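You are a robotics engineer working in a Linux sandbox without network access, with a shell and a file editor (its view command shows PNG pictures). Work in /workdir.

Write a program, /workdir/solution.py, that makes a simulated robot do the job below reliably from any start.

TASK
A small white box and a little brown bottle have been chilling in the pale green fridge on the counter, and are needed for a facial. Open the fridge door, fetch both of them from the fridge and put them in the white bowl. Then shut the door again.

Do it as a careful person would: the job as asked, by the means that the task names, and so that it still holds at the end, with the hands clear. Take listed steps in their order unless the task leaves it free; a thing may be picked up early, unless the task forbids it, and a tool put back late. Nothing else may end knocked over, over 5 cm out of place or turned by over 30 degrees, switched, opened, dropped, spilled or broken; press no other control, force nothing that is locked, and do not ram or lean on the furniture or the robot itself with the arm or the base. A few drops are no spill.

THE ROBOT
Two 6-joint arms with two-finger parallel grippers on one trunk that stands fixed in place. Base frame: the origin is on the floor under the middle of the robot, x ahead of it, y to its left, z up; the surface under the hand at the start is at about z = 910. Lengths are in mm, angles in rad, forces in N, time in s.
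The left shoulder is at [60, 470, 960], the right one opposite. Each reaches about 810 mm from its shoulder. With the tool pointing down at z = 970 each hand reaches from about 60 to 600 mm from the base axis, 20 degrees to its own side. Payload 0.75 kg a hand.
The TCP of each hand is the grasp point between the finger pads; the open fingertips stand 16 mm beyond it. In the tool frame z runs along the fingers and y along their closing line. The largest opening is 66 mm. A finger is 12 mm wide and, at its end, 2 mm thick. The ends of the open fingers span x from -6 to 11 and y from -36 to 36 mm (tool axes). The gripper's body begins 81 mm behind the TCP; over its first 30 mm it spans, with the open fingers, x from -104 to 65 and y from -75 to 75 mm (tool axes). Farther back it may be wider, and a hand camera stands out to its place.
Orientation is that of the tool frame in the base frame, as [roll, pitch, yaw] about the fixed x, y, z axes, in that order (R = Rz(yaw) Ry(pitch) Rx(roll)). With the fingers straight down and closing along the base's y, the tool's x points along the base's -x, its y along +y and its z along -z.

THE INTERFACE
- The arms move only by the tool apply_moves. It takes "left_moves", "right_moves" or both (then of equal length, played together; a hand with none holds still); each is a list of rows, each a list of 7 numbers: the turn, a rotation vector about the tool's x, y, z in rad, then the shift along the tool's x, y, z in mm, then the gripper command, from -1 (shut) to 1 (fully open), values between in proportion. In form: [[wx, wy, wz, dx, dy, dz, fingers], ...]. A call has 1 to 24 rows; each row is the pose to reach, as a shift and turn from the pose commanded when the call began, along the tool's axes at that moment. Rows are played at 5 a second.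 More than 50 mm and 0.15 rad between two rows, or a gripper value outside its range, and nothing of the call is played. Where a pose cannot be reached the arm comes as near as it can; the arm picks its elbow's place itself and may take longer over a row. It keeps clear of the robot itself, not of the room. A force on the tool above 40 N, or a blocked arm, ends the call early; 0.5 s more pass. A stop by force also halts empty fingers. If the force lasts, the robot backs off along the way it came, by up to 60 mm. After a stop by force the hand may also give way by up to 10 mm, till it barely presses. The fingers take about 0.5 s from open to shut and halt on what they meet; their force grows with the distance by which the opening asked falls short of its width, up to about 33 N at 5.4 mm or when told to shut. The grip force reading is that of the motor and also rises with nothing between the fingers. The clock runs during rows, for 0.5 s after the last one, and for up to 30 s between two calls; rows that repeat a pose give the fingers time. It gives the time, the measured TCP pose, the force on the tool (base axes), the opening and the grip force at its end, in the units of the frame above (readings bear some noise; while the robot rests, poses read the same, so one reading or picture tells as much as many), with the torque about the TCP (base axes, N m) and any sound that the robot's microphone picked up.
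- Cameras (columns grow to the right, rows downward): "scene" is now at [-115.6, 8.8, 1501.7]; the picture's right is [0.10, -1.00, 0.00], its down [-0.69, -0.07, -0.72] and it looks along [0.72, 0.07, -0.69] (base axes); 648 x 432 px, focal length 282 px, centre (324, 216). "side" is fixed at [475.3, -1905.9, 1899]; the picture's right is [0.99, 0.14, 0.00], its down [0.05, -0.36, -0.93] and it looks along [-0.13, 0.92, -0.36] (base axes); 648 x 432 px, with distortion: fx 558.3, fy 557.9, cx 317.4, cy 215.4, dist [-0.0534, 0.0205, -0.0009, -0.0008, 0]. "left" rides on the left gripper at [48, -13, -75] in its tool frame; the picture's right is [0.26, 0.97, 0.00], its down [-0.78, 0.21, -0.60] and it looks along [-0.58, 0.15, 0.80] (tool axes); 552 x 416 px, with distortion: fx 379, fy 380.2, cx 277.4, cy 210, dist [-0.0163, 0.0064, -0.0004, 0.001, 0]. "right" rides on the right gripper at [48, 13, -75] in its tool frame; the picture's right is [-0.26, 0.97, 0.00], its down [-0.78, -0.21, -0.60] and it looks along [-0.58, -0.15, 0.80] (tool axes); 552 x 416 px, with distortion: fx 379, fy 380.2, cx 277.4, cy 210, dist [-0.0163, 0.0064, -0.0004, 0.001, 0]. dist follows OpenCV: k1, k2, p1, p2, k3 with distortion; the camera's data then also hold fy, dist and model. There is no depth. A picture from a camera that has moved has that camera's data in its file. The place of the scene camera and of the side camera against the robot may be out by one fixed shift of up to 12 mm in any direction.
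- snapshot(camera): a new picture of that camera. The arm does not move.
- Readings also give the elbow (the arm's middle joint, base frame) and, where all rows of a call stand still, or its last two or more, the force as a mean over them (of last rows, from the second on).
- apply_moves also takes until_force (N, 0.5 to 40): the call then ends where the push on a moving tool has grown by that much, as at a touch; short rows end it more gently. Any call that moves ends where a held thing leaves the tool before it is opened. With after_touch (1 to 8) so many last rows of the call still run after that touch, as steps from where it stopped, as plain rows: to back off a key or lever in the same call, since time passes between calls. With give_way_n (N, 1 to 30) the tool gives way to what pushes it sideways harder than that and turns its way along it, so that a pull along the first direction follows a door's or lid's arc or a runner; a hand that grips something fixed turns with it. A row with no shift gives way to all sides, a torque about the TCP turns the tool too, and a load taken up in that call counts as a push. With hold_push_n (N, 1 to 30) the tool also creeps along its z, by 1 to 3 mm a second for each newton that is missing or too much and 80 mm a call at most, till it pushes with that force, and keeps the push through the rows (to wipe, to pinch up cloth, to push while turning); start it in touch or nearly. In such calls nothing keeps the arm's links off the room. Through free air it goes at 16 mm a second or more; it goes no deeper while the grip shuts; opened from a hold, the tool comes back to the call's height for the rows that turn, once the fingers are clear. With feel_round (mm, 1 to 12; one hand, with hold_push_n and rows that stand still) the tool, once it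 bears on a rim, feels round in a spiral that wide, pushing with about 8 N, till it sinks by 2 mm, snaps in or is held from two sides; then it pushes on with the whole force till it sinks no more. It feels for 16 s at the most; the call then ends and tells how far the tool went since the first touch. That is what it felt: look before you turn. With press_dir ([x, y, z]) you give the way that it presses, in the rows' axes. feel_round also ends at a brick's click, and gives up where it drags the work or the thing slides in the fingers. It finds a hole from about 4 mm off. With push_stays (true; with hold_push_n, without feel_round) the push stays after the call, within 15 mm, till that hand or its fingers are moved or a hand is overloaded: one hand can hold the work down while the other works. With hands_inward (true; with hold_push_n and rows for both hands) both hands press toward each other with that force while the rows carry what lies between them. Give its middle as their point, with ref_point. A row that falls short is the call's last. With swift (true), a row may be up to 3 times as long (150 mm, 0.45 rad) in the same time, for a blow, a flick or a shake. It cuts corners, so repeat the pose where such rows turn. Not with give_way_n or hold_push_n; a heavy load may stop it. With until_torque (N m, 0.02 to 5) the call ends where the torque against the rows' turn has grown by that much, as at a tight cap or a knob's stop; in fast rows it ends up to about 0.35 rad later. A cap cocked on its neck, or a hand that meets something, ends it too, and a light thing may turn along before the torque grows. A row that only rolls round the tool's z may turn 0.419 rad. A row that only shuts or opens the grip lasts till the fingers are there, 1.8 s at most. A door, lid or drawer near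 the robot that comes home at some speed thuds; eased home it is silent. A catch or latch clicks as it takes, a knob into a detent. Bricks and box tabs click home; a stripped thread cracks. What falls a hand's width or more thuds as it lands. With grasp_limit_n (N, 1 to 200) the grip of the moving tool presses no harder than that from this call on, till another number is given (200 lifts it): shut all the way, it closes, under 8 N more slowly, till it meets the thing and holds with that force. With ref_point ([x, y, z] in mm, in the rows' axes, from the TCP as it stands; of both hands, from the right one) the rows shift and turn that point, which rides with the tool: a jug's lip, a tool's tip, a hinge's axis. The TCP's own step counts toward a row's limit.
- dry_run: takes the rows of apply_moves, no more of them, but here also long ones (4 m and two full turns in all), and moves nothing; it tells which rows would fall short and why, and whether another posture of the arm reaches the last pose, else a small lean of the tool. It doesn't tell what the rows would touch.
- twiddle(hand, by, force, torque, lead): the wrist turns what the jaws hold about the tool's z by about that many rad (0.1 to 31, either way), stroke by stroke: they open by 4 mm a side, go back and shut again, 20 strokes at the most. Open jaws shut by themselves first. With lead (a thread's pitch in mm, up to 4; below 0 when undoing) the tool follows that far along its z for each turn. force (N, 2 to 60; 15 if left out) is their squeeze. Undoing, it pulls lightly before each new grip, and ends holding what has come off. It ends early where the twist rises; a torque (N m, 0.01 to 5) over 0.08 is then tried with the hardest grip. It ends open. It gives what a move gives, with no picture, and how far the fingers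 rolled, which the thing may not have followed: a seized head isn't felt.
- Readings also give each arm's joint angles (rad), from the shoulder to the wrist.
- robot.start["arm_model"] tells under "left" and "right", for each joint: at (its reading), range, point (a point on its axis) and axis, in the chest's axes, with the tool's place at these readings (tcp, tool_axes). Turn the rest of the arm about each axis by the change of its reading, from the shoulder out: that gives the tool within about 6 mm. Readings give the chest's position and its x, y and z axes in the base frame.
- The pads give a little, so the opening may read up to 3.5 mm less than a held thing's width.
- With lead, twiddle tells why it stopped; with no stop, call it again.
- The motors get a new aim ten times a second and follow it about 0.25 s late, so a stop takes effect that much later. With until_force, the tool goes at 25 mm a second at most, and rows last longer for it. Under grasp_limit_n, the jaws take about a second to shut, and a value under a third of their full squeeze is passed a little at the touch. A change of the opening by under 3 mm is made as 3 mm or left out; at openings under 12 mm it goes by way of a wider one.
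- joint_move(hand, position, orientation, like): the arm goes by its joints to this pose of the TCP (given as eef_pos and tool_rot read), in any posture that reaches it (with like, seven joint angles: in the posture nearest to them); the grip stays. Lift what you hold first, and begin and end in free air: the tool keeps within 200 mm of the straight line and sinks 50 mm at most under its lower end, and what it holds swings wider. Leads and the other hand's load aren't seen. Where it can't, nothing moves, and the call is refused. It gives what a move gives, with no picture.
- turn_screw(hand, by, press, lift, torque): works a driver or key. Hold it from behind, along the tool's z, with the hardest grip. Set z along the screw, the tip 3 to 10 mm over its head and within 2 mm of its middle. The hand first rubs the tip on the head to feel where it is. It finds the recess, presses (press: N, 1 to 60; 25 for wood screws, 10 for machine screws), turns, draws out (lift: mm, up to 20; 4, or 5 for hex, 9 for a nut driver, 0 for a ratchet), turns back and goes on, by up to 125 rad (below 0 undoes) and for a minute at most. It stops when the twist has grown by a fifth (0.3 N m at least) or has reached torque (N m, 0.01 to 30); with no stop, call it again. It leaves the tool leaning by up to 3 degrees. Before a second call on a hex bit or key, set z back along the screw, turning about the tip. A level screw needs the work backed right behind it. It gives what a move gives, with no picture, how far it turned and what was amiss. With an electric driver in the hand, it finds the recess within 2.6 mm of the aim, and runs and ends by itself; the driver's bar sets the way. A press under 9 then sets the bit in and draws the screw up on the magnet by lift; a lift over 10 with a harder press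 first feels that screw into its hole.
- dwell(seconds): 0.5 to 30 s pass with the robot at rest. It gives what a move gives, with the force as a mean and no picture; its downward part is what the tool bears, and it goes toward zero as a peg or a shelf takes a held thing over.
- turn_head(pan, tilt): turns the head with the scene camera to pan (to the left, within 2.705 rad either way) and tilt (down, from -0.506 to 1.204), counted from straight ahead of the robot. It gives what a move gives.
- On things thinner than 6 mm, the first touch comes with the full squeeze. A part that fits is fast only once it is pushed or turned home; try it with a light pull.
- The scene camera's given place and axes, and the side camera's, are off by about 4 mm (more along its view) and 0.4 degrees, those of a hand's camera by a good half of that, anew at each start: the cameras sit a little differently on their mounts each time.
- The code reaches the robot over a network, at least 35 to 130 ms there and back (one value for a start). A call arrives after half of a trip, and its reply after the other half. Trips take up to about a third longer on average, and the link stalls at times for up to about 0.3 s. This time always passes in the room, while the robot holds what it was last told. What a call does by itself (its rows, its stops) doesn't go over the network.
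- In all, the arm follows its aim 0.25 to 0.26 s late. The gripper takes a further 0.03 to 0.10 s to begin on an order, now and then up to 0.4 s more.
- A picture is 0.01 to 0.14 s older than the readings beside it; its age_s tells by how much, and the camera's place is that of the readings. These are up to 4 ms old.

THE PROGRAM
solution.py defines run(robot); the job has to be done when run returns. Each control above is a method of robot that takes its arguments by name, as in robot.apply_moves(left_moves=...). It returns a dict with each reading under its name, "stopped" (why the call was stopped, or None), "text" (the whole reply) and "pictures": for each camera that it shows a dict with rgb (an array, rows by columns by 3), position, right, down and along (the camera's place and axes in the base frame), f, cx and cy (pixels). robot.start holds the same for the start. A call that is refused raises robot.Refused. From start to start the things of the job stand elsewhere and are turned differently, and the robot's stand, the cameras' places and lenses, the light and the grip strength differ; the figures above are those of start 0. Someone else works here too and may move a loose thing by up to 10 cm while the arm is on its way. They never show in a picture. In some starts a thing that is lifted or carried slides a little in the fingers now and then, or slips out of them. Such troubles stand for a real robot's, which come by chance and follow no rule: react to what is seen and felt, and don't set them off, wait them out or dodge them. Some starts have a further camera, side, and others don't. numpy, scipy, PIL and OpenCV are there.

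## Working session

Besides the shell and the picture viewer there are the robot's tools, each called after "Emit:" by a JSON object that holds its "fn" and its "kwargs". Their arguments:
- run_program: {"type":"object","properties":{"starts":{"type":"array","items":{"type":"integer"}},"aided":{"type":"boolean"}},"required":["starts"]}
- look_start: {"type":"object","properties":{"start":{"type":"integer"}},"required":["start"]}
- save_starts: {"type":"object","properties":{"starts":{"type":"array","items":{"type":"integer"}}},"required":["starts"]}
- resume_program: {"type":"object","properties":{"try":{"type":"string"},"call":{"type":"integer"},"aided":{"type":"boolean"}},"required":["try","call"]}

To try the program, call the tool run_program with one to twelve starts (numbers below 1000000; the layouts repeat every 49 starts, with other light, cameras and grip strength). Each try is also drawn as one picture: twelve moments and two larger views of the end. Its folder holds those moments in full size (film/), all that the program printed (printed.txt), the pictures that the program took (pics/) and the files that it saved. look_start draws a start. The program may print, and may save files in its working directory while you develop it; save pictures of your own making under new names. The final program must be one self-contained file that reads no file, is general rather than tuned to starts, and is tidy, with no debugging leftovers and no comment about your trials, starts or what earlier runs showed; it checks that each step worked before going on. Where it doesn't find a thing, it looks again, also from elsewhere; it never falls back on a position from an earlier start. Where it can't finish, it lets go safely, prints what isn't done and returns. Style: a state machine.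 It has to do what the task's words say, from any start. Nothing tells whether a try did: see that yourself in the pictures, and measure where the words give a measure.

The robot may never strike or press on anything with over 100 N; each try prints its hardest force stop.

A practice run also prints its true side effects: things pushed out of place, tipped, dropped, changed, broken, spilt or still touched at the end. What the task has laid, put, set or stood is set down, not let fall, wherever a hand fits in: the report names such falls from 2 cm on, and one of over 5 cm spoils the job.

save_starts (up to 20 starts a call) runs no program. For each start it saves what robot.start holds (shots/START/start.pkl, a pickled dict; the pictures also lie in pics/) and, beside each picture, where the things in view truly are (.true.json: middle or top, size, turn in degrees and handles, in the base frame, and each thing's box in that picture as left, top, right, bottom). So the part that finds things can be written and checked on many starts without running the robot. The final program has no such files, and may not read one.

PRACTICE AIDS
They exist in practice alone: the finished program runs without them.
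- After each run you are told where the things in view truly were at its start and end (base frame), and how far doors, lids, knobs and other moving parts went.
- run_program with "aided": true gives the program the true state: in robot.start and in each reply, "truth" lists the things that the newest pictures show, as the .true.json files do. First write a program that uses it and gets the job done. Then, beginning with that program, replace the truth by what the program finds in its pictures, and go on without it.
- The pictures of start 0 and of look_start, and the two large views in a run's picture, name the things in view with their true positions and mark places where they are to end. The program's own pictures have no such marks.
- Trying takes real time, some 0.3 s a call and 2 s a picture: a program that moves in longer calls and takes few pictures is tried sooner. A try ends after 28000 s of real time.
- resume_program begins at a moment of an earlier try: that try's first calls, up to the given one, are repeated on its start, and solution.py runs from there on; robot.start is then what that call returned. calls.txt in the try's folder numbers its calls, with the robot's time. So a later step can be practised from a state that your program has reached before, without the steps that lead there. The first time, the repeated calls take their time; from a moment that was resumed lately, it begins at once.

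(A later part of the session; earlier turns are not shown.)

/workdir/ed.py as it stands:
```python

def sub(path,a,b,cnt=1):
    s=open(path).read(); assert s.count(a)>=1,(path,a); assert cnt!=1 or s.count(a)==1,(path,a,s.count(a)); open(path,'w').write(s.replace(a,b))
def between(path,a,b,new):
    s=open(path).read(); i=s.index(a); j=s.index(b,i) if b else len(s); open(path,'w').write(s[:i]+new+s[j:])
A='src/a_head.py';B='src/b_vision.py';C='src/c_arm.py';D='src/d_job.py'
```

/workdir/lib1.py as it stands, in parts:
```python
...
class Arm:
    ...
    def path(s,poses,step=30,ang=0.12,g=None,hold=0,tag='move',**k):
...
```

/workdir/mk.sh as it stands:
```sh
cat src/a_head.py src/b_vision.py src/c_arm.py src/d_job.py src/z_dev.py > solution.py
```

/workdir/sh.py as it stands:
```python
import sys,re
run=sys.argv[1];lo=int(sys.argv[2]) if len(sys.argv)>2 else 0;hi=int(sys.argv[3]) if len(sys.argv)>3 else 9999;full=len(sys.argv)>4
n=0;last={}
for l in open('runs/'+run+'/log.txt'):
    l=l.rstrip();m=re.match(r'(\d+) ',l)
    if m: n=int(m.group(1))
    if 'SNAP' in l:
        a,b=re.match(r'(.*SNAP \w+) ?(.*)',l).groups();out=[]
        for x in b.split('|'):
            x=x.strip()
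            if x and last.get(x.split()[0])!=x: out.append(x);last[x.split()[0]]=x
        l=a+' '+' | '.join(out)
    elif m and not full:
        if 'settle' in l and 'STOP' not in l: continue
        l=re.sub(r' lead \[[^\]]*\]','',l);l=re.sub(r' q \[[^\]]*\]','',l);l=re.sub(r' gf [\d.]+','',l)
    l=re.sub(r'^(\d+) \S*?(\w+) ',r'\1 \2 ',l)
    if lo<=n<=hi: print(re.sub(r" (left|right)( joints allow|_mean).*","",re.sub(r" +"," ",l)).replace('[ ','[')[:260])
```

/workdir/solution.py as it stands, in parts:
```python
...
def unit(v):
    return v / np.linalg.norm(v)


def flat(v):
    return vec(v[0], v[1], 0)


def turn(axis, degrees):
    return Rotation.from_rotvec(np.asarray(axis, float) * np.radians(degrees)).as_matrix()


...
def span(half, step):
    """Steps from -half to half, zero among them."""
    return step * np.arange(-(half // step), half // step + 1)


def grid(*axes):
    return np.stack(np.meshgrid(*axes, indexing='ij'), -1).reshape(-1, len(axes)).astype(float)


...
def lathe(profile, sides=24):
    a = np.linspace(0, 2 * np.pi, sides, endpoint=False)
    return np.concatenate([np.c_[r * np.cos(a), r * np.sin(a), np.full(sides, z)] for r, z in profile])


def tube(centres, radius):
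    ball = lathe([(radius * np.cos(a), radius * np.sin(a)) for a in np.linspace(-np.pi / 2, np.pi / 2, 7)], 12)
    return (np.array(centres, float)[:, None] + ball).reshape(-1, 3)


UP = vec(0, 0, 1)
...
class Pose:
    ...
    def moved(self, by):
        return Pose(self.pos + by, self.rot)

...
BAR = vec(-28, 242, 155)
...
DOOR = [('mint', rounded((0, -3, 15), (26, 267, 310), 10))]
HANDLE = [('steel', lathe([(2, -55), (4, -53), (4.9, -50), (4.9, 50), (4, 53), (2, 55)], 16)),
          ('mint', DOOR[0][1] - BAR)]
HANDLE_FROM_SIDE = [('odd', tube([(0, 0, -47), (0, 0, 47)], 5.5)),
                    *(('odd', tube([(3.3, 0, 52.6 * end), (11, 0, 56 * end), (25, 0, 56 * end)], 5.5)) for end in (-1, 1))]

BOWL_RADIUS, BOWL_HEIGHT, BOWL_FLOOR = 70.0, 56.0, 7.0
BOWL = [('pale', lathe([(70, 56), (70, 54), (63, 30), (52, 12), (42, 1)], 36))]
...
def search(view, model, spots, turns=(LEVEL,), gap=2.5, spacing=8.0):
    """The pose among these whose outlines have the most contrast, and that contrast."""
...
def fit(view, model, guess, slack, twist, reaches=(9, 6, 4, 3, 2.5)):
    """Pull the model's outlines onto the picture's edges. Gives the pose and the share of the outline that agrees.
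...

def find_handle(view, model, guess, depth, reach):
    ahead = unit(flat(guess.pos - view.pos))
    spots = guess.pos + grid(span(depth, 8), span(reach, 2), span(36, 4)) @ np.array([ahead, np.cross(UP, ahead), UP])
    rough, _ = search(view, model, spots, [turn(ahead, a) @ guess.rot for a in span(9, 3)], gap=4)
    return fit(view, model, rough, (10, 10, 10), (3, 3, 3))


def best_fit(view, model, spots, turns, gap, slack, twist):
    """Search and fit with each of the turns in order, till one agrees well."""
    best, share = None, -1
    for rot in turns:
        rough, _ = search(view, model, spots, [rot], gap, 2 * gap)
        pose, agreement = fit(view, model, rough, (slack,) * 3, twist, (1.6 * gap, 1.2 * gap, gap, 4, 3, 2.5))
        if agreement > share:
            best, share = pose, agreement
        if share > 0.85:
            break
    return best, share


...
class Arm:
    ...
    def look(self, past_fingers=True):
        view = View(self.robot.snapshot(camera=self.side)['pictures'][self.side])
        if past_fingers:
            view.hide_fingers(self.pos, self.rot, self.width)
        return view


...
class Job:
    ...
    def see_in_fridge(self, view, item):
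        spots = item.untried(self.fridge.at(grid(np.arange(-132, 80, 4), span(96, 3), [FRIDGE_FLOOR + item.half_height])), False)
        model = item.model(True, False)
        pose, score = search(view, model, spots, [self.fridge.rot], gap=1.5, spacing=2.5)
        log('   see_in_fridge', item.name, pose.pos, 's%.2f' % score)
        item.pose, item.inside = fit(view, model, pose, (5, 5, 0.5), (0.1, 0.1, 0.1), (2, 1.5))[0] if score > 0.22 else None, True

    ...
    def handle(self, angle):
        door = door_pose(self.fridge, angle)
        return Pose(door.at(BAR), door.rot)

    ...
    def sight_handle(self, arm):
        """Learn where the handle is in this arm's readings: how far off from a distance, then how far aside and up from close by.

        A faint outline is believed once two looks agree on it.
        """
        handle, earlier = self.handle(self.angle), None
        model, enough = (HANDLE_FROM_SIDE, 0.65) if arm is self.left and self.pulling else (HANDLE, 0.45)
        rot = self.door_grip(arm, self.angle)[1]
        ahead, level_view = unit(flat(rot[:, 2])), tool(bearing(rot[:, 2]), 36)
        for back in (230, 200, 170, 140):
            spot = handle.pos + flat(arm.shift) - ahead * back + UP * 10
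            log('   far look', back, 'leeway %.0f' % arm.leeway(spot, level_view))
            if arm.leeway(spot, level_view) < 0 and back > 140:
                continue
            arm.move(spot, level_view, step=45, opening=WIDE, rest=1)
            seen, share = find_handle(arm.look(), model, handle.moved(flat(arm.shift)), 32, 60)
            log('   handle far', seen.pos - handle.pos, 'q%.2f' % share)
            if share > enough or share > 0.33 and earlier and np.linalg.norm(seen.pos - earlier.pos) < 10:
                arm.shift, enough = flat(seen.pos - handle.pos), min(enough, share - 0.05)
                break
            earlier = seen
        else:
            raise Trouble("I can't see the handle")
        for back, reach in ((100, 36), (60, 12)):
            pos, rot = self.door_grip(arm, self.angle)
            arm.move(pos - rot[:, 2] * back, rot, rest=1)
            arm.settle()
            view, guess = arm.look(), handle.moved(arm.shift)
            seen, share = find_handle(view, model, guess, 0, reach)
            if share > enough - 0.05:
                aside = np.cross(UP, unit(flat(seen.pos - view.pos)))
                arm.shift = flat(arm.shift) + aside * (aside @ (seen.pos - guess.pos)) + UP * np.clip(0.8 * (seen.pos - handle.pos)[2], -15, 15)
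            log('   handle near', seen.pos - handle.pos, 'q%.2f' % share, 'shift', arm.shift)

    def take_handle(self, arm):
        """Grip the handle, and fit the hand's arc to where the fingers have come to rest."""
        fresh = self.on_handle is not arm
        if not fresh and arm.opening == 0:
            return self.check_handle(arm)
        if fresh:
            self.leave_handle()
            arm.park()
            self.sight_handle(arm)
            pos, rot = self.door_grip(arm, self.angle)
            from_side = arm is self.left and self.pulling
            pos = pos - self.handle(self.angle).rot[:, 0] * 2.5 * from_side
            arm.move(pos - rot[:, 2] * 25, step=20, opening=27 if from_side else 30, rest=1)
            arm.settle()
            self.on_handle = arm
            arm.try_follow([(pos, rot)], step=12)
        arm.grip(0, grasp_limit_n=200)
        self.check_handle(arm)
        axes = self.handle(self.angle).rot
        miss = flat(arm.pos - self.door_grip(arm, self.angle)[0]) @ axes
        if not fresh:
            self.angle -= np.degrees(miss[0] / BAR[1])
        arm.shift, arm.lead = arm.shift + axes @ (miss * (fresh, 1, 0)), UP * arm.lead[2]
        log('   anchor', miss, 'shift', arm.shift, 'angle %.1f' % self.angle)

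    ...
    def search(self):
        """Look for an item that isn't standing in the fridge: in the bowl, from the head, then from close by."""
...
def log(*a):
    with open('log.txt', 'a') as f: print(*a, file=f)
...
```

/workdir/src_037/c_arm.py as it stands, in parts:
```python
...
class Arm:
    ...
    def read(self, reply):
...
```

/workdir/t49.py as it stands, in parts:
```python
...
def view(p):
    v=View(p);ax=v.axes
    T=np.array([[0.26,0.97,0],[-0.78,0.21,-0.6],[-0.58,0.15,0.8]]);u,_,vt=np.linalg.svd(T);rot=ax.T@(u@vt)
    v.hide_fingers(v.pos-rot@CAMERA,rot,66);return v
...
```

View /workdir/m.png

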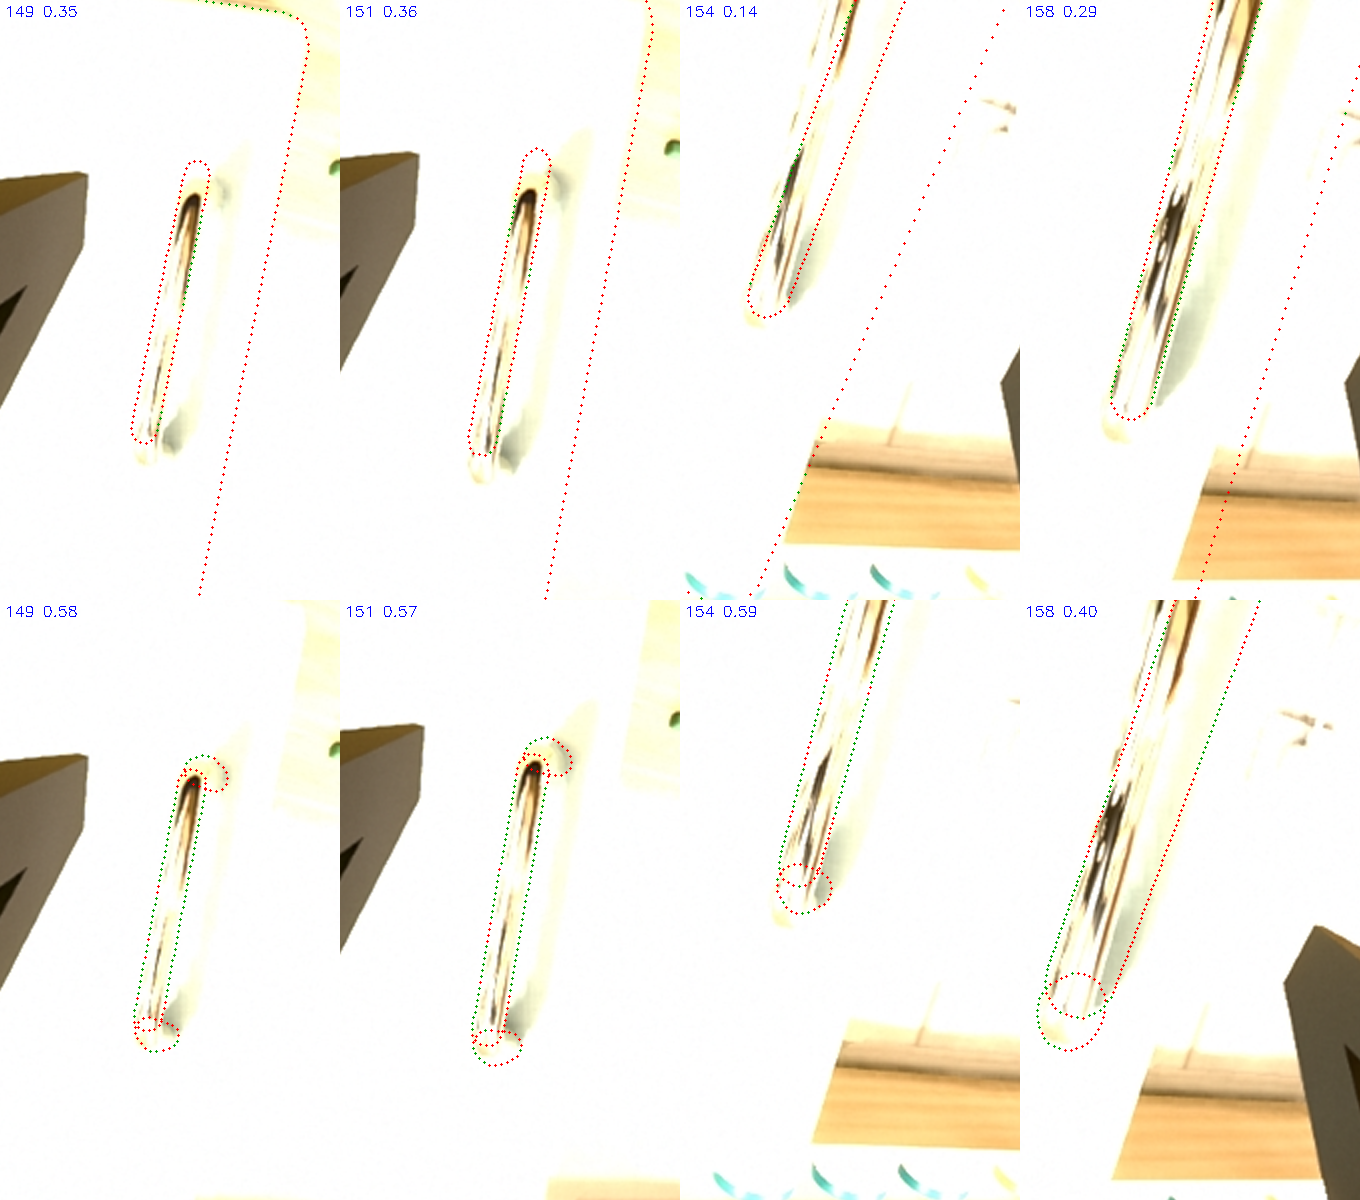

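```bash
cd /workdir && cat > /tmp/e.py <<'E'
import sys; sys.path.insert(0,'/workdir')
from ed import *
between(B,"def find_handle(view, model, guess, depth, reach):","def best_fit(",'''def find_handle(view, guess, depth, reach, from_side):
    """The handle's pose, and how plainly it shows, where 1 is plain enough. From the front its colour tells best, except in glare."""
    ahead = unit(flat(guess.pos - view.pos))
    spots = guess.pos + grid(span(depth, 8), span(reach, 2), span(36, 4)) @ np.array([ahead, np.cross(UP, ahead), UP])
    for model, enough in ((HANDLE_BY_COLOUR, 0.45), (HANDLE_BY_CONTRAST, 0.65))[from_side:]:
        rough, _ = search(view, model, spots, [turn(ahead, a) @ guess.rot for a in span(9, 3)], gap=4)
        pose, share = fit(view, model, rough, (10, 10, 10), (3, 3, 3))
        if share > enough:
            break
    return pose, share / enough


''')
between(B,"HANDLE = [(","BOWL_RADIUS, BOWL_HEIGHT",'''HANDLE_BY_COLOUR = [('steel', lathe([(2, -55), (4, -53), (4.9, -50), (4.9, 50), (4, 53), (2, 55)], 16)),
                    ('mint', DOOR[0][1] - BAR)]
HANDLE_BY_CONTRAST = [('odd', tube([(0, 0, -47), (0, 0, 47)], 5.5)),
                      *(('odd', tube([(3.3, 0, 52.6 * end), (11, 0, 56 * end), (25, 0, 56 * end)], 5.5)) for end in (-1, 1))]

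''')
sub(D,"""        model, enough = (HANDLE_FROM_SIDE, 0.65) if arm is self.left and self.pulling else (HANDLE, 0.45)
""","""        from_side = arm is self.left and self.pulling
""")
sub(D,"""            seen, share = find_handle(arm.look(), model, handle.moved(flat(arm.shift)), 32, 60)
            log('   handle far', seen.pos - handle.pos, 'q%.2f' % share)
            if share > enough or share > 0.33 and earlier and np.linalg.norm(seen.pos - earlier.pos) < 10:
                arm.shift, enough = flat(seen.pos - handle.pos), min(enough, share - 0.05)
""","""            seen, plain = find_handle(arm.look(), handle.moved(flat(arm.shift)), 32, 60, from_side)
            log('   handle far', seen.pos - handle.pos, 'q%.2f' % plain)
            if plain > 1 or plain > 0.6 and earlier and np.linalg.norm(seen.pos - earlier.pos) < 15:
                arm.shift, enough = flat(seen.pos - handle.pos), min(0.92, plain - 0.1)
""")
sub(D,"""            seen, share = find_handle(view, model, guess, 0, reach)
            if share > enough - 0.05:
""","""            seen, plain = find_handle(view, guess, 0, reach, from_side)
            if plain > enough:
""")
sub(D,"""'q%.2f' % share, 'shift', arm.shift)""","""'q%.2f' % plain, 'shift', arm.shift)""")
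E
python3 /tmp/e.py; sh mk.sh; python3 -c "import solution"; grep -n "HANDLE\b\|HANDLE_FROM" solution.py; python3 sh.py 043_start394 | awk '/!! lift/{f=1} f' | grep -v "see_cab\|see_bowl\|withdraw\|travel" | cut -c1-170 | head -75
```

```text
!! lift: the bottle slipped out of the fingers
== find_item
79 grip l t92 at [431.3 4.3 1081.2] err [2.1 -2.3 10.9] F [-1.2 2. -0.8] w 45.8
83 overview SNAP scene bottle [412, 24, 924] -81.0 90
 see_in_fridge bottle [619.7 42.7 1004.5] s0.22
 see_in_fridge box [509. -74.9 1010.5] s0.54
== pick
 plan bottle merit -30.7 -5.0 30.0 0.0 room -10 stretch 580
84 pick l t100 at [514.4 51.2 1115.3] err [-7.2 -1.1 34.4] F [-14.3 3. 13.5] w 66.0
87 look SNAP left door [313, -183, 1070] 99.5 | fridge [621, -51, 1065] -92.0 | box [500, -67, 1010] 88.0
 item [13.5 27.2 25.1] [-1.9 0.1 -0. ] q0.25
!! pick: the bottle isn't where it seemed to be
== find_item
88 grip l t103 at [520.1 52.3 1114.8] err [-1.5 -0. 33.9] F [-27.8 22. 10.1] w 66.0
92 overview SNAP scene 
 see_in_fridge bottle [579.2 45. 1004.5] s0.13
 see_in_fridge box [510.8 -72.6 1010.5] s0.53
== search
93 sight_bowl l t109 at [366.5 281.5 1087.9] err [0.6 2.3 10. ] F [-1.1 -1.1 6.3] w 65.8
94 overview SNAP scene 
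95 look SNAP left 
 spot_bowl [-5.4 -6. 8.3] [1.6 -2.7 0. ] q1.00
 marks bottle 0
98 overview SNAP scene 
 see_anywhere bottle False True 1283 [424. 24. 924.5] [-1. -0.3 0. ] s0.42 q0.83
 see_anywhere bottle False False 1519 [360. 8. 956.5] [0. 0. 1.] s0.19 q0.59
 see_anywhere bottle True True 1247 [687.1 41.1 972.5] [1. 0.3 0. ] s0.22 q0.66
 see_anywhere bottle True False 1284 [675.1 41.5 1004.5] [0. 0. 1.] s0.10 q0.46
== pick
 plan bottle merit 7.7 0.0 45.0 0.0 room 16 stretch 537
100 joint_move l t118 at [338.4 239.7 1158.6] err [58.4 -60.3 -41.4] F [-5. 10.4 -9.6] w 65.8
101 pick l t120 at [302.1 -5. 988.5] err [-2.6 -1.1 -3.5] F [0.1 -6.8 5.3] w 65.8
104 look SNAP left 
 item [1.4 0.3 20. ] [-3.6 -7.6 -7.7] q0.63
105 pick l t125 at [362.2 13.3 969.3] err [-0.9 -2.7 -15.2] F [7.2 -23.9 0.2] w 65.8
108 look SNAP left 
 item [-3.5 -1.4 15.9] [-8.5 -8.6 -7. ] q0.65
109 pick l t128 at [379.1 17.1 974.2] err [-0.3 0.7 15. ] F [-0.6 -3. 6.5] w 54.1
112 look SNAP left 
 item [-6.5 -3.4 14.9] [-9.7 -7.5 -7.4] q0.59
113 pick l t132 at [393.5 17.5 939.3] err [-0.3 0.3 -1.7] F [-3.4 5.5 3.4] w 51.1
114 grip l t135 at [394.5 16.8 938.8] err [0.7 -0.4 -2.2] F [-4.3 8.7 2.5] w 14.9
== lift
115 carry l t136 at [393.9 20.2 946.4] err [2.2 3.3 -24.6] F [-1.4 4.8 -7.7] w 14.9
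117 carry l t139 at [386.8 11.8 1049.6] err [3.5 -3.9 -11.4] F [-0.9 3.7 -9.6] w 14.9
== place
120 joint_move l t146 at [280.5 295.9 1198.6] err [-12.9 93.6 18.6] F [1.4 -9.9 8. ] w 14.2
121 carry l t147 at [277.5 302. 1068.3] err [-2.5 2. 3. ] F [-0.4 -1.8 5.3] w 14.2
122 carry l t148 at [296.1 283.7 1065.6] err [-3.6 2.5 0.3] F [-3.6 8.2 -7.9] w 14.2
123 overview SNAP scene bottle [287, 282, 1036] 60.0 4
124 look SNAP left 
 held [-0.5 1.2 1.8] [-0.4 2. 2.6] q0.51
 spot_bowl [-7.4 -2.8 7.4] [3. -3.3 0.2] q0.81
 rest (np.float64(5.9), np.float64(40.0), array([22.1, 0.5, 75.7]), 1)
125 carry l t151 at [418.2 282.9 1068.6] err [-6.7 2.5 -4.4] F [-10. 6.2 -4.9] w 14.2
126 overview SNAP scene bottle [416, 284, 1042] 61.0 2
127 look SNAP left bottle [417, 283, 1042] 61.0 2
 held [0.9 0.6 2.6] [0.3 -1.6 1.8] q0.42
 spot_bowl [-7.4 -2.8 7.4] [-3.6 -6.7 -0. ] q0.34
 rest (np.float64(5.7), np.float64(43.0), array([20.4, 0.2, 75.5]), 1)
128 carry l t154 at [426.1 279.1 1017.2] err [-0.5 -0.2 2.3] F [-0.6 -2. 6.8] w 14.2
129 carry l t155 at [428.7 279.7 993.9] err [-0.9 0.6 4. ] F [-0.1 -2.3 6.5] w 14.2
130 grip l t156 at [429.7 280. 993.3] err [0.1 0.9 3.4] F [0.3 -1.4 5.3] w 30.1
131 place l t158 at [404.4 282.1 1026.2] err [0.4 1.7 -12.6] F [1.5 0.7 -9.2] w 30.1
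132 sight_bowl l t159 at [366. 279.7 1071.6] err [1.8 -1.4 -5.8] F [10.1 -9.4 2.2] w 66.0
133 overview SNAP scene bottle [426, 281, 961] 61.0
134 look SNAP left 
 spot_bowl [-6.3 -6.3 7.8] [1.6 -2.8 0. ] q1.00
 marks bottle 1312
== find_item
135 grip l t160 at [365.9 279.8 1071.5] err [1.7 -1.3 -5.9] F [8.6 -9.5 1. ] w 66.0
138 overview SNAP scene 
 see_in_fridge box [510.5 -72.6 1010.5] s0.53
== pick
 plan box merit 12.7 -15.0 17.5 0.0 room 17 stretch 574
```

```bash
cd /workdir && python3 - <<'E'
import glob,re,numpy as np
first={'bottle':[],'box':[]};after={'bottle':[],'box':[]}
for f in glob.glob('runs/0[2-4]*/log.txt'):
    t=open(f).read()
    for n in first:
        m=re.search(r'see_in_fridge %s \[[^\]]*\] s(\S+)'%n,t)
        if m: first[n].append(float(m.group(1)))
        if 'the %s slipped'%n in t:
            m=re.search(r'see_in_fridge %s \[[^\]]*\] s(\S+)'%n,t.split('the %s slipped'%n)[1])
            if m: after[n].append(float(m.group(1)))
for n in first: print(n,len(first[n]),sorted(first[n])[:14],'after slip',sorted(after[n]))
E
```

```text
bottle 89 [0.43, 0.45, 0.46, 0.46, 0.47, 0.48, 0.49, 0.49, 0.49, 0.49, 0.5, 0.5, 0.51, 0.51] after slip [0.13, 0.14, 0.15, 0.15, 0.16, 0.16, 0.17, 0.17, 0.17, 0.18, 0.18, 0.18, 0.19, 0.19, 0.19, 0.19, 0.22]
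box 89 [0.35, 0.41, 0.43, 0.43, 0.45, 0.45, 0.46, 0.47, 0.48, 0.49, 0.49, 0.49, 0.49, 0.5] after slip [0.04, 0.04, 0.04, 0.05, 0.05, 0.05, 0.05, 0.05, 0.05, 0.05, 0.06, 0.06, 0.07, 0.12, 0.58]
```

```bash
cd /workdir && cat > /tmp/e.py <<'E'
import sys; sys.path.insert(0,'/workdir')
from ed import *
sub(D,"if score > 0.22 else None","if score > 0.28 else None")
E
python3 /tmp/e.py; sh mk.sh; cp -r src src_044; sed "s/^SCEN = .*/SCEN = [('bottle', w) for w in ((2, 0.8), (3, 0.3), (3, 0.6), (3, 0.9), (5, 0.25))]/" x4.py > x9.py; cat x9.py >> solution.py; python3 -c "import solution"
```

```text
(no output)
```

Emit:
{"fn": "run_program", "kwargs": {"starts": [216,244,15,45,8,44,36,4,16,32], "aided": true}}

```text
start 216: the program ran to its end; ended at 233 s after 203 calls; force stops 0; side effects: none; picture: runs/044_start216/film.png
truly, at the start (base frame, mm): skincare fridge door middle [513.0, 1.0, 1070.0], turned to 0.0 degrees (shut 0.0, open 115.0); manicure soak bowl middle [365.0, 318.0, 938.0], turned -35.0 degrees; jade roller middle [600.0, 283.0, 918.0], turned 180.0 degrees; cooling globe middle [450.0, 460.0, 972.0], turned 90.0 degrees
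truly, at the end (base frame, mm): skincare fridge door middle [511.0, 1.0, 1070.0], turned to 0.0 degrees (shut 0.0, open 115.0); lavender oil bottle middle [386.0, 314.0, 960.0], turned 78.0 degrees; manicure soak bowl middle [365.0, 318.0, 938.0], turned -35.0 degrees; eye gel box middle [353.0, 310.0, 966.0], turned 97.0 degrees; cooling globe middle [450.0, 460.0, 972.0], turned 90.0 degrees; coconut oil bottle middle [480.0, 560.0, 979.0], turned -90.0 degrees; almond oil bottle middle [480.0, 660.0, 979.0], turned -90.0 degrees; cooling globe middle [570.0, 460.0, 972.0], turned 90.0 degrees; jade roller stone middle [600.0, 345.0, 921.0], turned to 1.6 degrees (shut 0.0, open 360.0)
truly, parts that move: skincare fridge door turns from 0 (shut) to 115 (open) degrees: 0 at the start, 0 to 96.3 on the way, 0 at the end; jade roller stone turns from 0 (shut) to 360 (open) degrees: 1.6 at the start, 1.6 to 1.6 on the way, 1.6 at the end; skincare fridge power switch turns from -10 (shut) to 10 (open) degrees: -10 at the start, -10 to -10 on the way, -10 at the end; massage oil warmer power switch turns from -10 (shut) to 10 (open) degrees: -10 at the start, -10 to -10 on the way, -10 at the end
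lift: the bottle slipped out of the fingers
Both are in the bowl and the door is shut.

start 244: the program ran to its end; ended at 319 s after 259 calls; force stops 0; side effects: none; picture: runs/044_start244/film.png
truly, at the start (base frame, mm): skincare fridge door middle [563.0, 51.0, 1070.0], turned to 0.0 degrees (shut 0.0, open 115.0); manicure soak bowl middle [463.0, 212.0, 938.0], turned -107.0 degrees; cooling globe middle [500.0, 510.0, 972.0], turned 90.0 degrees
truly, at the end (base frame, mm): skincare fridge door middle [562.0, 52.0, 1070.0], turned to 0.0 degrees (shut 0.0, open 115.0); lavender oil bottle middle [474.0, 234.0, 961.0], turned -108.0 degrees; manicure soak bowl middle [453.0, 233.0, 938.0], turned -119.0 degrees; eye gel box middle [433.0, 234.0, 966.0], turned 85.0 degrees; cooling globe middle [500.0, 510.0, 972.0], turned 90.0 degrees; coconut oil bottle middle [530.0, 610.0, 979.0], turned -90.0 degrees; almond oil bottle middle [530.0, 710.0, 979.0], turned -90.0 degrees; cooling globe middle [620.0, 510.0, 972.0], turned 90.0 degrees
truly, parts that move: skincare fridge door turns from 0 (shut) to 115 (open) degrees: 0 at the start, 0 to 95.7 on the way, 0 at the end; jade roller stone turns from 0 (shut) to 360 (open) degrees: 1.6 at the start, 1.6 to 1.6 on the way, 1.6 at the end; skincare fridge power switch turns from -10 (shut) to 10 (open) degrees: -10 at the start, -10 to -10 on the way, -10 at the end; massage oil warmer power switch turns from -10 (shut) to 10 (open) degrees: -10 at the start, -10 to -10 on the way, -10 at the end
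lift: the bottle slipped out of the fingers
Both are in the bowl and the door is shut.

start 15: the program ran to its end; ended at 293 s after 243 calls; force stops 0; side effects: eye gel box was let fall 4 cm into its place; picture: runs/044_start15/film.png
truly, at the start (base frame, mm): skincare fridge door middle [513.0, -49.0, 1070.0], turned to 0.0 degrees (shut 0.0, open 115.0); manicure soak bowl middle [378.0, 132.0, 938.0], turned 133.0 degrees; coconut oil bottle middle [480.0, 510.0, 979.0], turned -90.0 degrees; cooling globe middle [450.0, 410.0, 972.0], turned 90.0 degrees; almond oil bottle middle [480.0, 610.0, 979.0], turned -90.0 degrees; cooling globe middle [570.0, 410.0, 972.0], turned 90.0 degrees; teal wax pot middle [450.0, 730.0, 954.0], turned 90.0 degrees; skincare fridge power switch middle [580.0, -189.0, 960.0], turned to -10.0 degrees (shut -10.0, open 10.0); jade roller stone middle [600.0, 295.0, 921.0], turned to 1.6 degrees (shut 0.0, open 360.0); skincare fridge middle [670.0, -50.0, 1065.0], turned -90.0 degrees; massage oil warmer power switch middle [676.0, 555.0, 945.0], turned to -10.0 degrees (shut -10.0, open 10.0)
truly, at the end (base frame, mm): skincare fridge door middle [510.0, -48.0, 1070.0], turned to 0.0 degrees (shut 0.0, open 115.0); lavender oil bottle middle [406.0, 124.0, 961.0], turned 68.0 degrees; manicure soak bowl middle [374.0, 138.0, 938.0], turned 132.0 degrees; eye gel box middle [346.0, 151.0, 962.0], turned -29.0 degrees; cooling globe middle [450.0, 410.0, 972.0], turned 90.0 degrees; coconut oil bottle middle [480.0, 510.0, 979.0], turned -90.0 degrees; almond oil bottle middle [480.0, 610.0, 979.0], turned -90.0 degrees; cooling globe middle [570.0, 410.0, 972.0], turned 90.0 degrees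; teal wax pot middle [450.0, 730.0, 954.0], turned 90.0 degrees
truly, parts that move: skincare fridge door turns from 0 (shut) to 115 (open) degrees: 0 at the start, 0 to 96.4 on the way, 0 at the end; skincare fridge power switch turns from -10 (shut) to 10 (open) degrees: -10 at the start, -10 to -10 on the way, -10 at the end; jade roller stone turns from 0 (shut) to 360 (open) degrees: 1.6 at the start, 1.6 to 1.6 on the way, 1.6 at the end; massage oil warmer power switch turns from -10 (shut) to 10 (open) degrees: -10 at the start, -10 to -10 on the way, -10 at the end; right warming counter cupboard door turns from 0 (shut) to 94 (open) degrees: 0 at the start, 0 to 0 on the way, 0 at the end
place: the bottle slipped out of the fingers
place: the box slipped out of the fingers
Both are in the bowl and the door is shut.

start 45: the program ran to its end; ended at 292 s after 221 calls; force stops 0; side effects: none; picture: runs/044_start45/film.png
truly, at the start (base frame, mm): skincare fridge door middle [463.0, -49.0, 1070.0], turned to 0.0 degrees (shut 0.0, open 115.0); manicure soak bowl middle [336.0, 200.0, 938.0], turned -145.0 degrees; coconut oil bottle middle [430.0, 510.0, 979.0], turned -90.0 degrees; cooling globe middle [400.0, 410.0, 972.0], turned 90.0 degrees; almond oil bottle middle [430.0, 610.0, 979.0], turned -90.0 degrees; cooling globe middle [520.0, 410.0, 972.0], turned 90.0 degrees; skincare fridge power switch middle [530.0, -189.0, 960.0], turned to -10.0 degrees (shut -10.0, open 10.0); teal wax pot middle [400.0, 730.0, 954.0], turned 90.0 degrees; skincare fridge middle [620.0, -50.0, 1065.0], turned -90.0 degrees; jade roller stone middle [550.0, 295.0, 921.0], turned to 1.6 degrees (shut 0.0, open 360.0); massage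 oil warmer power switch middle [626.0, 555.0, 945.0], turned to -10.0 degrees (shut -10.0, open 10.0); jade roller middle [550.0, 233.0, 918.0], turned 180.0 degrees; massage oil warmer middle [680.0, 550.0, 965.0], turned -90.0 degrees
truly, at the end (base frame, mm): skincare fridge door middle [461.0, -49.0, 1070.0], turned to 0.0 degrees (shut 0.0, open 115.0); lavender oil bottle middle [356.0, 193.0, 961.0], turned -74.0 degrees; manicure soak bowl middle [336.0, 200.0, 938.0], turned -145.0 degrees; eye gel box middle [317.0, 201.0, 966.0], turned -107.0 degrees; coconut oil bottle middle [430.0, 510.0, 979.0], turned -90.0 degrees; cooling globe middle [400.0, 410.0, 972.0], turned 90.0 degrees; almond oil bottle middle [430.0, 610.0, 979.0], turned -90.0 degrees; cooling globe middle [520.0, 410.0, 972.0], turned 90.0 degrees; teal wax pot middle [400.0, 730.0, 954.0], turned 90.0 degrees; jade roller stone middle [550.0, 295.0, 921.0], turned to 1.6 degrees (shut 0.0, open 360.0); skincare fridge power switch middle [528.0, -189.0, 960.0], turned to -10.0 degrees (shut -10.0, open 10.0)
truly, parts that move: skincare fridge door turns from 0 (shut) to 115 (open) degrees: 0 at the start, 0 to 96 on the way, 0 at the end; skincare fridge power switch turns from -10 (shut) to 10 (open) degrees: -10 at the start, -10 to -10 on the way, -10 at the end; jade roller stone turns from 0 (shut) to 360 (open) degrees: 1.6 at the start, 1.6 to 1.6 on the way, 1.6 at the end; massage oil warmer power switch turns from -10 (shut) to 10 (open) degrees: -10 at the start, -10 to -10 on the way, -10 at the end; right warming counter cupboard door turns from 0 (shut) to 94 (open) degrees: 0 at the start, 0 to 0 on the way, 0 at the end
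place: the bottle slipped out of the fingers
lift: the box slipped out of the fingers
Both are in the bowl and the door is shut.

start 8: the program ran to its end; ended at 448 s after 345 calls; force stops 0; side effects: none; picture: runs/044_start8/film.png
truly, at the start (base frame, mm): skincare fridge door middle [563.0, 51.0, 1070.0], turned to 0.0 degrees (shut 0.0, open 115.0); manicure soak bowl middle [520.0, 339.0, 938.0], turned 76.0 degrees; cooling globe middle [500.0, 510.0, 972.0], turned 90.0 degrees
truly, at the end (base frame, mm): skincare fridge door middle [567.0, 59.0, 1070.0], turned to 0.0 degrees (shut 0.0, open 115.0); manicure soak bowl middle [551.0, 356.0, 938.0], turned 65.0 degrees; eye gel box middle [531.0, 311.0, 979.0], turned -114.0 degrees; cooling globe middle [500.0, 510.0, 972.0], turned 90.0 degrees; coconut oil bottle middle [530.0, 610.0, 979.0], turned -90.0 degrees; almond oil bottle middle [530.0, 710.0, 979.0], turned -90.0 degrees; cooling globe middle [620.0, 510.0, 972.0], turned 90.0 degrees
truly, parts that move: skincare fridge door turns from 0 (shut) to 115 (open) degrees: 0 at the start, 0 to 97.5 on the way, 0 at the end; jade roller stone turns from 0 (shut) to 360 (open) degrees: 1.6 at the start, 1.6 to 1.6 on the way, 1.6 at the end; skincare fridge power switch turns from -10 (shut) to 10 (open) degrees: -10 at the start, -10 to -10 on the way, -10 at the end; massage oil warmer power switch turns from -10 (shut) to 10 (open) degrees: -10 at the start, -10 to -10 on the way, -10 at the end; third warming counter cupboard door turns from 0 (shut) to 94 (open) degrees: 0 at the start, 0 to 0 on the way, 0 at the end
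place: the bottle slipped out of the fingers
pick: the fingers missed the bottle
pick: the fingers missed the bottle
pick: the fingers missed the bottle
place: I don't see the box in the bowl
Both are in the bowl and the door is shut.

start 44: the program ran to its end; ended at 224 s after 184 calls; force stops 3, the hardest at 40 N; side effects: none; picture: runs/044_start44/film.png
truly, at the start (base frame, mm): skincare fridge door middle [513.0, -99.0, 1070.0], turned to 0.0 degrees (shut 0.0, open 115.0); manicure soak bowl middle [376.0, 141.0, 938.0], turned -4.0 degrees; coconut oil bottle middle [480.0, 460.0, 979.0], turned -90.0 degrees; almond oil bottle middle [480.0, 560.0, 979.0], turned -90.0 degrees; cooling globe middle [450.0, 360.0, 972.0], turned 90.0 degrees; teal wax pot middle [450.0, 680.0, 954.0], turned 90.0 degrees; cooling globe middle [570.0, 360.0, 972.0], turned 90.0 degrees; skincare fridge middle [670.0, -100.0, 1065.0], turned -90.0 degrees; massage oil warmer power switch middle [676.0, 505.0, 945.0], turned to -10.0 degrees (shut -10.0, open 10.0); jade roller stone middle [600.0, 245.0, 921.0], turned to 1.6 degrees (shut 0.0, open 360.0)
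truly, at the end (base frame, mm): skincare fridge door middle [513.0, -98.0, 1070.0], turned to 0.0 degrees (shut 0.0, open 115.0); lavender oil bottle middle [397.0, 134.0, 960.0], turned -44.0 degrees; manicure soak bowl middle [376.0, 141.0, 938.0], turned -4.0 degrees; eye gel box middle [359.0, 148.0, 966.0], turned 108.0 degrees; coconut oil bottle middle [480.0, 460.0, 979.0], turned -90.0 degrees; cooling globe middle [450.0, 360.0, 972.0], turned 90.0 degrees; almond oil bottle middle [480.0, 560.0, 979.0], turned -90.0 degrees; teal wax pot middle [450.0, 680.0, 954.0], turned 90.0 degrees; cooling globe middle [570.0, 360.0, 972.0], turned 90.0 degrees; skincare fridge power switch middle [580.0, -238.0, 960.0], turned to -10.0 degrees (shut -10.0, open 10.0)
truly, parts that move: skincare fridge door turns from 0 (shut) to 115 (open) degrees: 0 at the start, 0 to 97.6 on the way, 0 at the end; massage oil warmer power switch turns from -10 (shut) to 10 (open) degrees: -10 at the start, -10 to -10 on the way, -10 at the end; jade roller stone turns from 0 (shut) to 360 (open) degrees: 1.6 at the start, 1.6 to 1.6 on the way, 1.6 at the end; skincare fridge power switch turns from -10 (shut) to 10 (open) degrees: -10 at the start, -10 to -10 on the way, -10 at the end
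lift: the bottle slipped out of the fingers
Both are in the bowl and the door is shut.

start 36: the program ran to its end; ended at 249 s after 201 calls; force stops 0; side effects: none; picture: runs/044_start36/film.png
truly, at the start (base frame, mm): skincare fridge door middle [563.0, 51.0, 1070.0], turned to 0.0 degrees (shut 0.0, open 115.0); manicure soak bowl middle [464.0, 318.0, 938.0], turned 69.0 degrees; cooling globe middle [500.0, 510.0, 972.0], turned 90.0 degrees
truly, at the end (base frame, mm): skincare fridge door middle [563.0, 50.0, 1070.0], turned to 0.0 degrees (shut 0.0, open 115.0); lavender oil bottle middle [482.0, 320.0, 960.0], turned -22.0 degrees; manicure soak bowl middle [464.0, 318.0, 938.0], turned 69.0 degrees; eye gel box middle [446.0, 318.0, 966.0], turned 99.0 degrees; cooling globe middle [500.0, 510.0, 972.0], turned 90.0 degrees; coconut oil bottle middle [530.0, 610.0, 979.0], turned -90.0 degrees; almond oil bottle middle [530.0, 710.0, 979.0], turned -90.0 degrees; cooling globe middle [620.0, 510.0, 972.0], turned 90.0 degrees
truly, parts that move: skincare fridge door turns from 0 (shut) to 115 (open) degrees: 0 at the start, 0 to 96.1 on the way, 0 at the end; jade roller stone turns from 0 (shut) to 360 (open) degrees: 1.6 at the start, 1.6 to 1.6 on the way, 1.6 at the end; right warming counter cupboard door turns from 0 (shut) to 94 (open) degrees: 0 at the start, 0 to 0 on the way, 0 at the end; massage oil warmer power switch turns from -10 (shut) to 10 (open) degrees: -10 at the start, -10 to -10 on the way, -10 at the end
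lift: the bottle slipped out of the fingers
Both are in the bowl and the door is shut.

start 4: the program ran to its end; ended at 288 s after 236 calls; force stops 0; side effects: none; picture: runs/044_start4/film.png
truly, at the start (base frame, mm): skincare fridge door middle [513.0, 51.0, 1070.0], turned to 0.0 degrees (shut 0.0, open 115.0); manicure soak bowl middle [412.0, 376.0, 938.0], turned 51.0 degrees; jade roller middle [600.0, 333.0, 918.0], turned 180.0 degrees; skincare fridge middle [670.0, 50.0, 1065.0], turned -90.0 degrees; cooling globe middle [450.0, 510.0, 972.0], turned 90.0 degrees; jade roller stone middle [600.0, 395.0, 921.0], turned to 1.6 degrees (shut 0.0, open 360.0)
truly, at the end (base frame, mm): skincare fridge door middle [512.0, 50.0, 1070.0], turned to 0.0 degrees (shut 0.0, open 115.0); lavender oil bottle middle [429.0, 379.0, 960.0], turned -175.0 degrees; manicure soak bowl middle [412.0, 376.0, 938.0], turned 51.0 degrees; eye gel box middle [399.0, 373.0, 966.0], turned 107.0 degrees; cooling globe middle [450.0, 510.0, 972.0], turned 90.0 degrees; coconut oil bottle middle [480.0, 610.0, 979.0], turned -90.0 degrees; cooling globe middle [570.0, 510.0, 972.0], turned 90.0 degrees; almond oil bottle middle [480.0, 710.0, 979.0], turned -90.0 degrees; jade roller stone middle [600.0, 395.0, 921.0], turned to 1.6 degrees (shut 0.0, open 360.0)
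truly, parts that move: skincare fridge door turns from 0 (shut) to 115 (open) degrees: 0 at the start, 0 to 94 on the way, 0 at the end; jade roller stone turns from 0 (shut) to 360 (open) degrees: 1.6 at the start, 1.6 to 1.6 on the way, 1.6 at the end; massage oil warmer power switch turns from -10 (shut) to 10 (open) degrees: -10 at the start, -10 to -10 on the way, -10 at the end
lift: the bottle slipped out of the fingers
pick: the bottle isn't where it seemed to be
search: I can't find the bottle
Both are in the bowl and the door is shut.

start 16: the program ran to its end; ended at 258 s after 199 calls; force stops 0; side effects: none; picture: runs/044_start16/film.png
truly, at the start (base frame, mm): skincare fridge door middle [513.0, 1.0, 1070.0], turned to 0.0 degrees (shut 0.0, open 115.0); manicure soak bowl middle [454.0, 329.0, 938.0], turned -149.0 degrees; skincare fridge middle [670.0, 0.0, 1065.0], turned -90.0 degrees; jade roller middle [600.0, 283.0, 918.0], turned 180.0 degrees
truly, at the end (base frame, mm): skincare fridge door middle [512.0, 0.0, 1070.0], turned to 0.0 degrees (shut 0.0, open 115.0); manicure soak bowl middle [454.0, 329.0, 938.0], turned -149.0 degrees; eye gel box middle [441.0, 324.0, 966.0], turned 101.0 degrees; cooling globe middle [450.0, 460.0, 972.0], turned 90.0 degrees; coconut oil bottle middle [480.0, 560.0, 979.0], turned -90.0 degrees; almond oil bottle middle [480.0, 660.0, 979.0], turned -90.0 degrees; cooling globe middle [570.0, 460.0, 972.0], turned 90.0 degrees; jade roller stone middle [600.0, 345.0, 921.0], turned to 1.6 degrees (shut 0.0, open 360.0)
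truly, parts that move: skincare fridge door turns from 0 (shut) to 115 (open) degrees: 0 at the start, 0 to 92.5 on the way, 0 at the end; jade roller stone turns from 0 (shut) to 360 (open) degrees: 1.6 at the start, 1.6 to 1.6 on the way, 1.6 at the end; massage oil warmer power switch turns from -10 (shut) to 10 (open) degrees: -10 at the start, -10 to -10 on the way, -10 at the end; skincare fridge power switch turns from -10 (shut) to 10 (open) degrees: -10 at the start, -10 to -10 on the way, -10 at the end; right warming counter cupboard door turns from 0 (shut) to 94 (open) degrees: 0 at the start, 0 to 0 on the way, 0 at the end
lift: the bottle slipped out of the fingers
Both are in the bowl and the door is shut.

start 32: the program ran to its end; ended at 297 s after 257 calls; force stops 0; side effects: lavender oil is still touched; lavender oil was dropped, not set down; lavender oil bottle was let fall 19 cm into its place; picture: runs/044_start32/film.png
truly, at the start (base frame, mm): skincare fridge door middle [463.0, -49.0, 1070.0], turned to 0.0 degrees (shut 0.0, open 115.0); manicure soak bowl middle [382.0, 193.0, 938.0], turned -5.0 degrees; skincare fridge middle [620.0, -50.0, 1065.0], turned -90.0 degrees; jade roller middle [550.0, 233.0, 918.0], turned 180.0 degrees; cooling globe middle [400.0, 410.0, 972.0], turned 90.0 degrees; jade roller stone middle [550.0, 295.0, 921.0], turned to 1.6 degrees (shut 0.0, open 360.0)
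truly, at the end (base frame, mm): skincare fridge door middle [306.0, -205.0, 1070.0], turned to 110.3 degrees (shut 0.0, open 115.0); lavender oil bottle middle [111.0, 219.0, 847.0], turned -22.0 degrees; manicure soak bowl middle [382.0, 193.0, 938.0], turned -5.0 degrees; eye gel box middle [398.0, 184.0, 966.0], turned 79.0 degrees; coconut oil bottle middle [430.0, 510.0, 979.0], turned -90.0 degrees; cooling globe middle [400.0, 410.0, 972.0], turned 90.0 degrees; almond oil bottle middle [430.0, 610.0, 979.0], turned -90.0 degrees; cooling globe middle [520.0, 410.0, 972.0], turned 90.0 degrees; teal wax pot middle [400.0, 730.0, 954.0], turned 90.0 degrees; jade roller stone middle [550.0, 295.0, 921.0], turned to 1.6 degrees (shut 0.0, open 360.0); skincare fridge power switch middle [516.0, -186.0, 960.0], turned to -10.0 degrees (shut -10.0, open 10.0)
truly, parts that move: skincare fridge door turns from 0 (shut) to 115 (open) degrees: 0 at the start, 0 to 110.3 on the way, 110.3 at the end; jade roller stone turns from 0 (shut) to 360 (open) degrees: 1.6 at the start, 1.6 to 1.6 on the way, 1.6 at the end; skincare fridge power switch turns from -10 (shut) to 10 (open) degrees: -10 at the start, -10 to -10 on the way, -10 at the end; massage oil warmer power switch turns from -10 (shut) to 10 (open) degrees: -10 at the start, -10 to -10 on the way, -10 at the end
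place: the bottle slipped out of the fingers
place: the bottle slipped out of the fingers
search: I can't find the bottle
search: I can't find the bottle
search: I can't find the bottle
search: I can't find the bottle
search: I can't find the bottle
Not done: the bottle is not in the bowl; the door may not be shut
```

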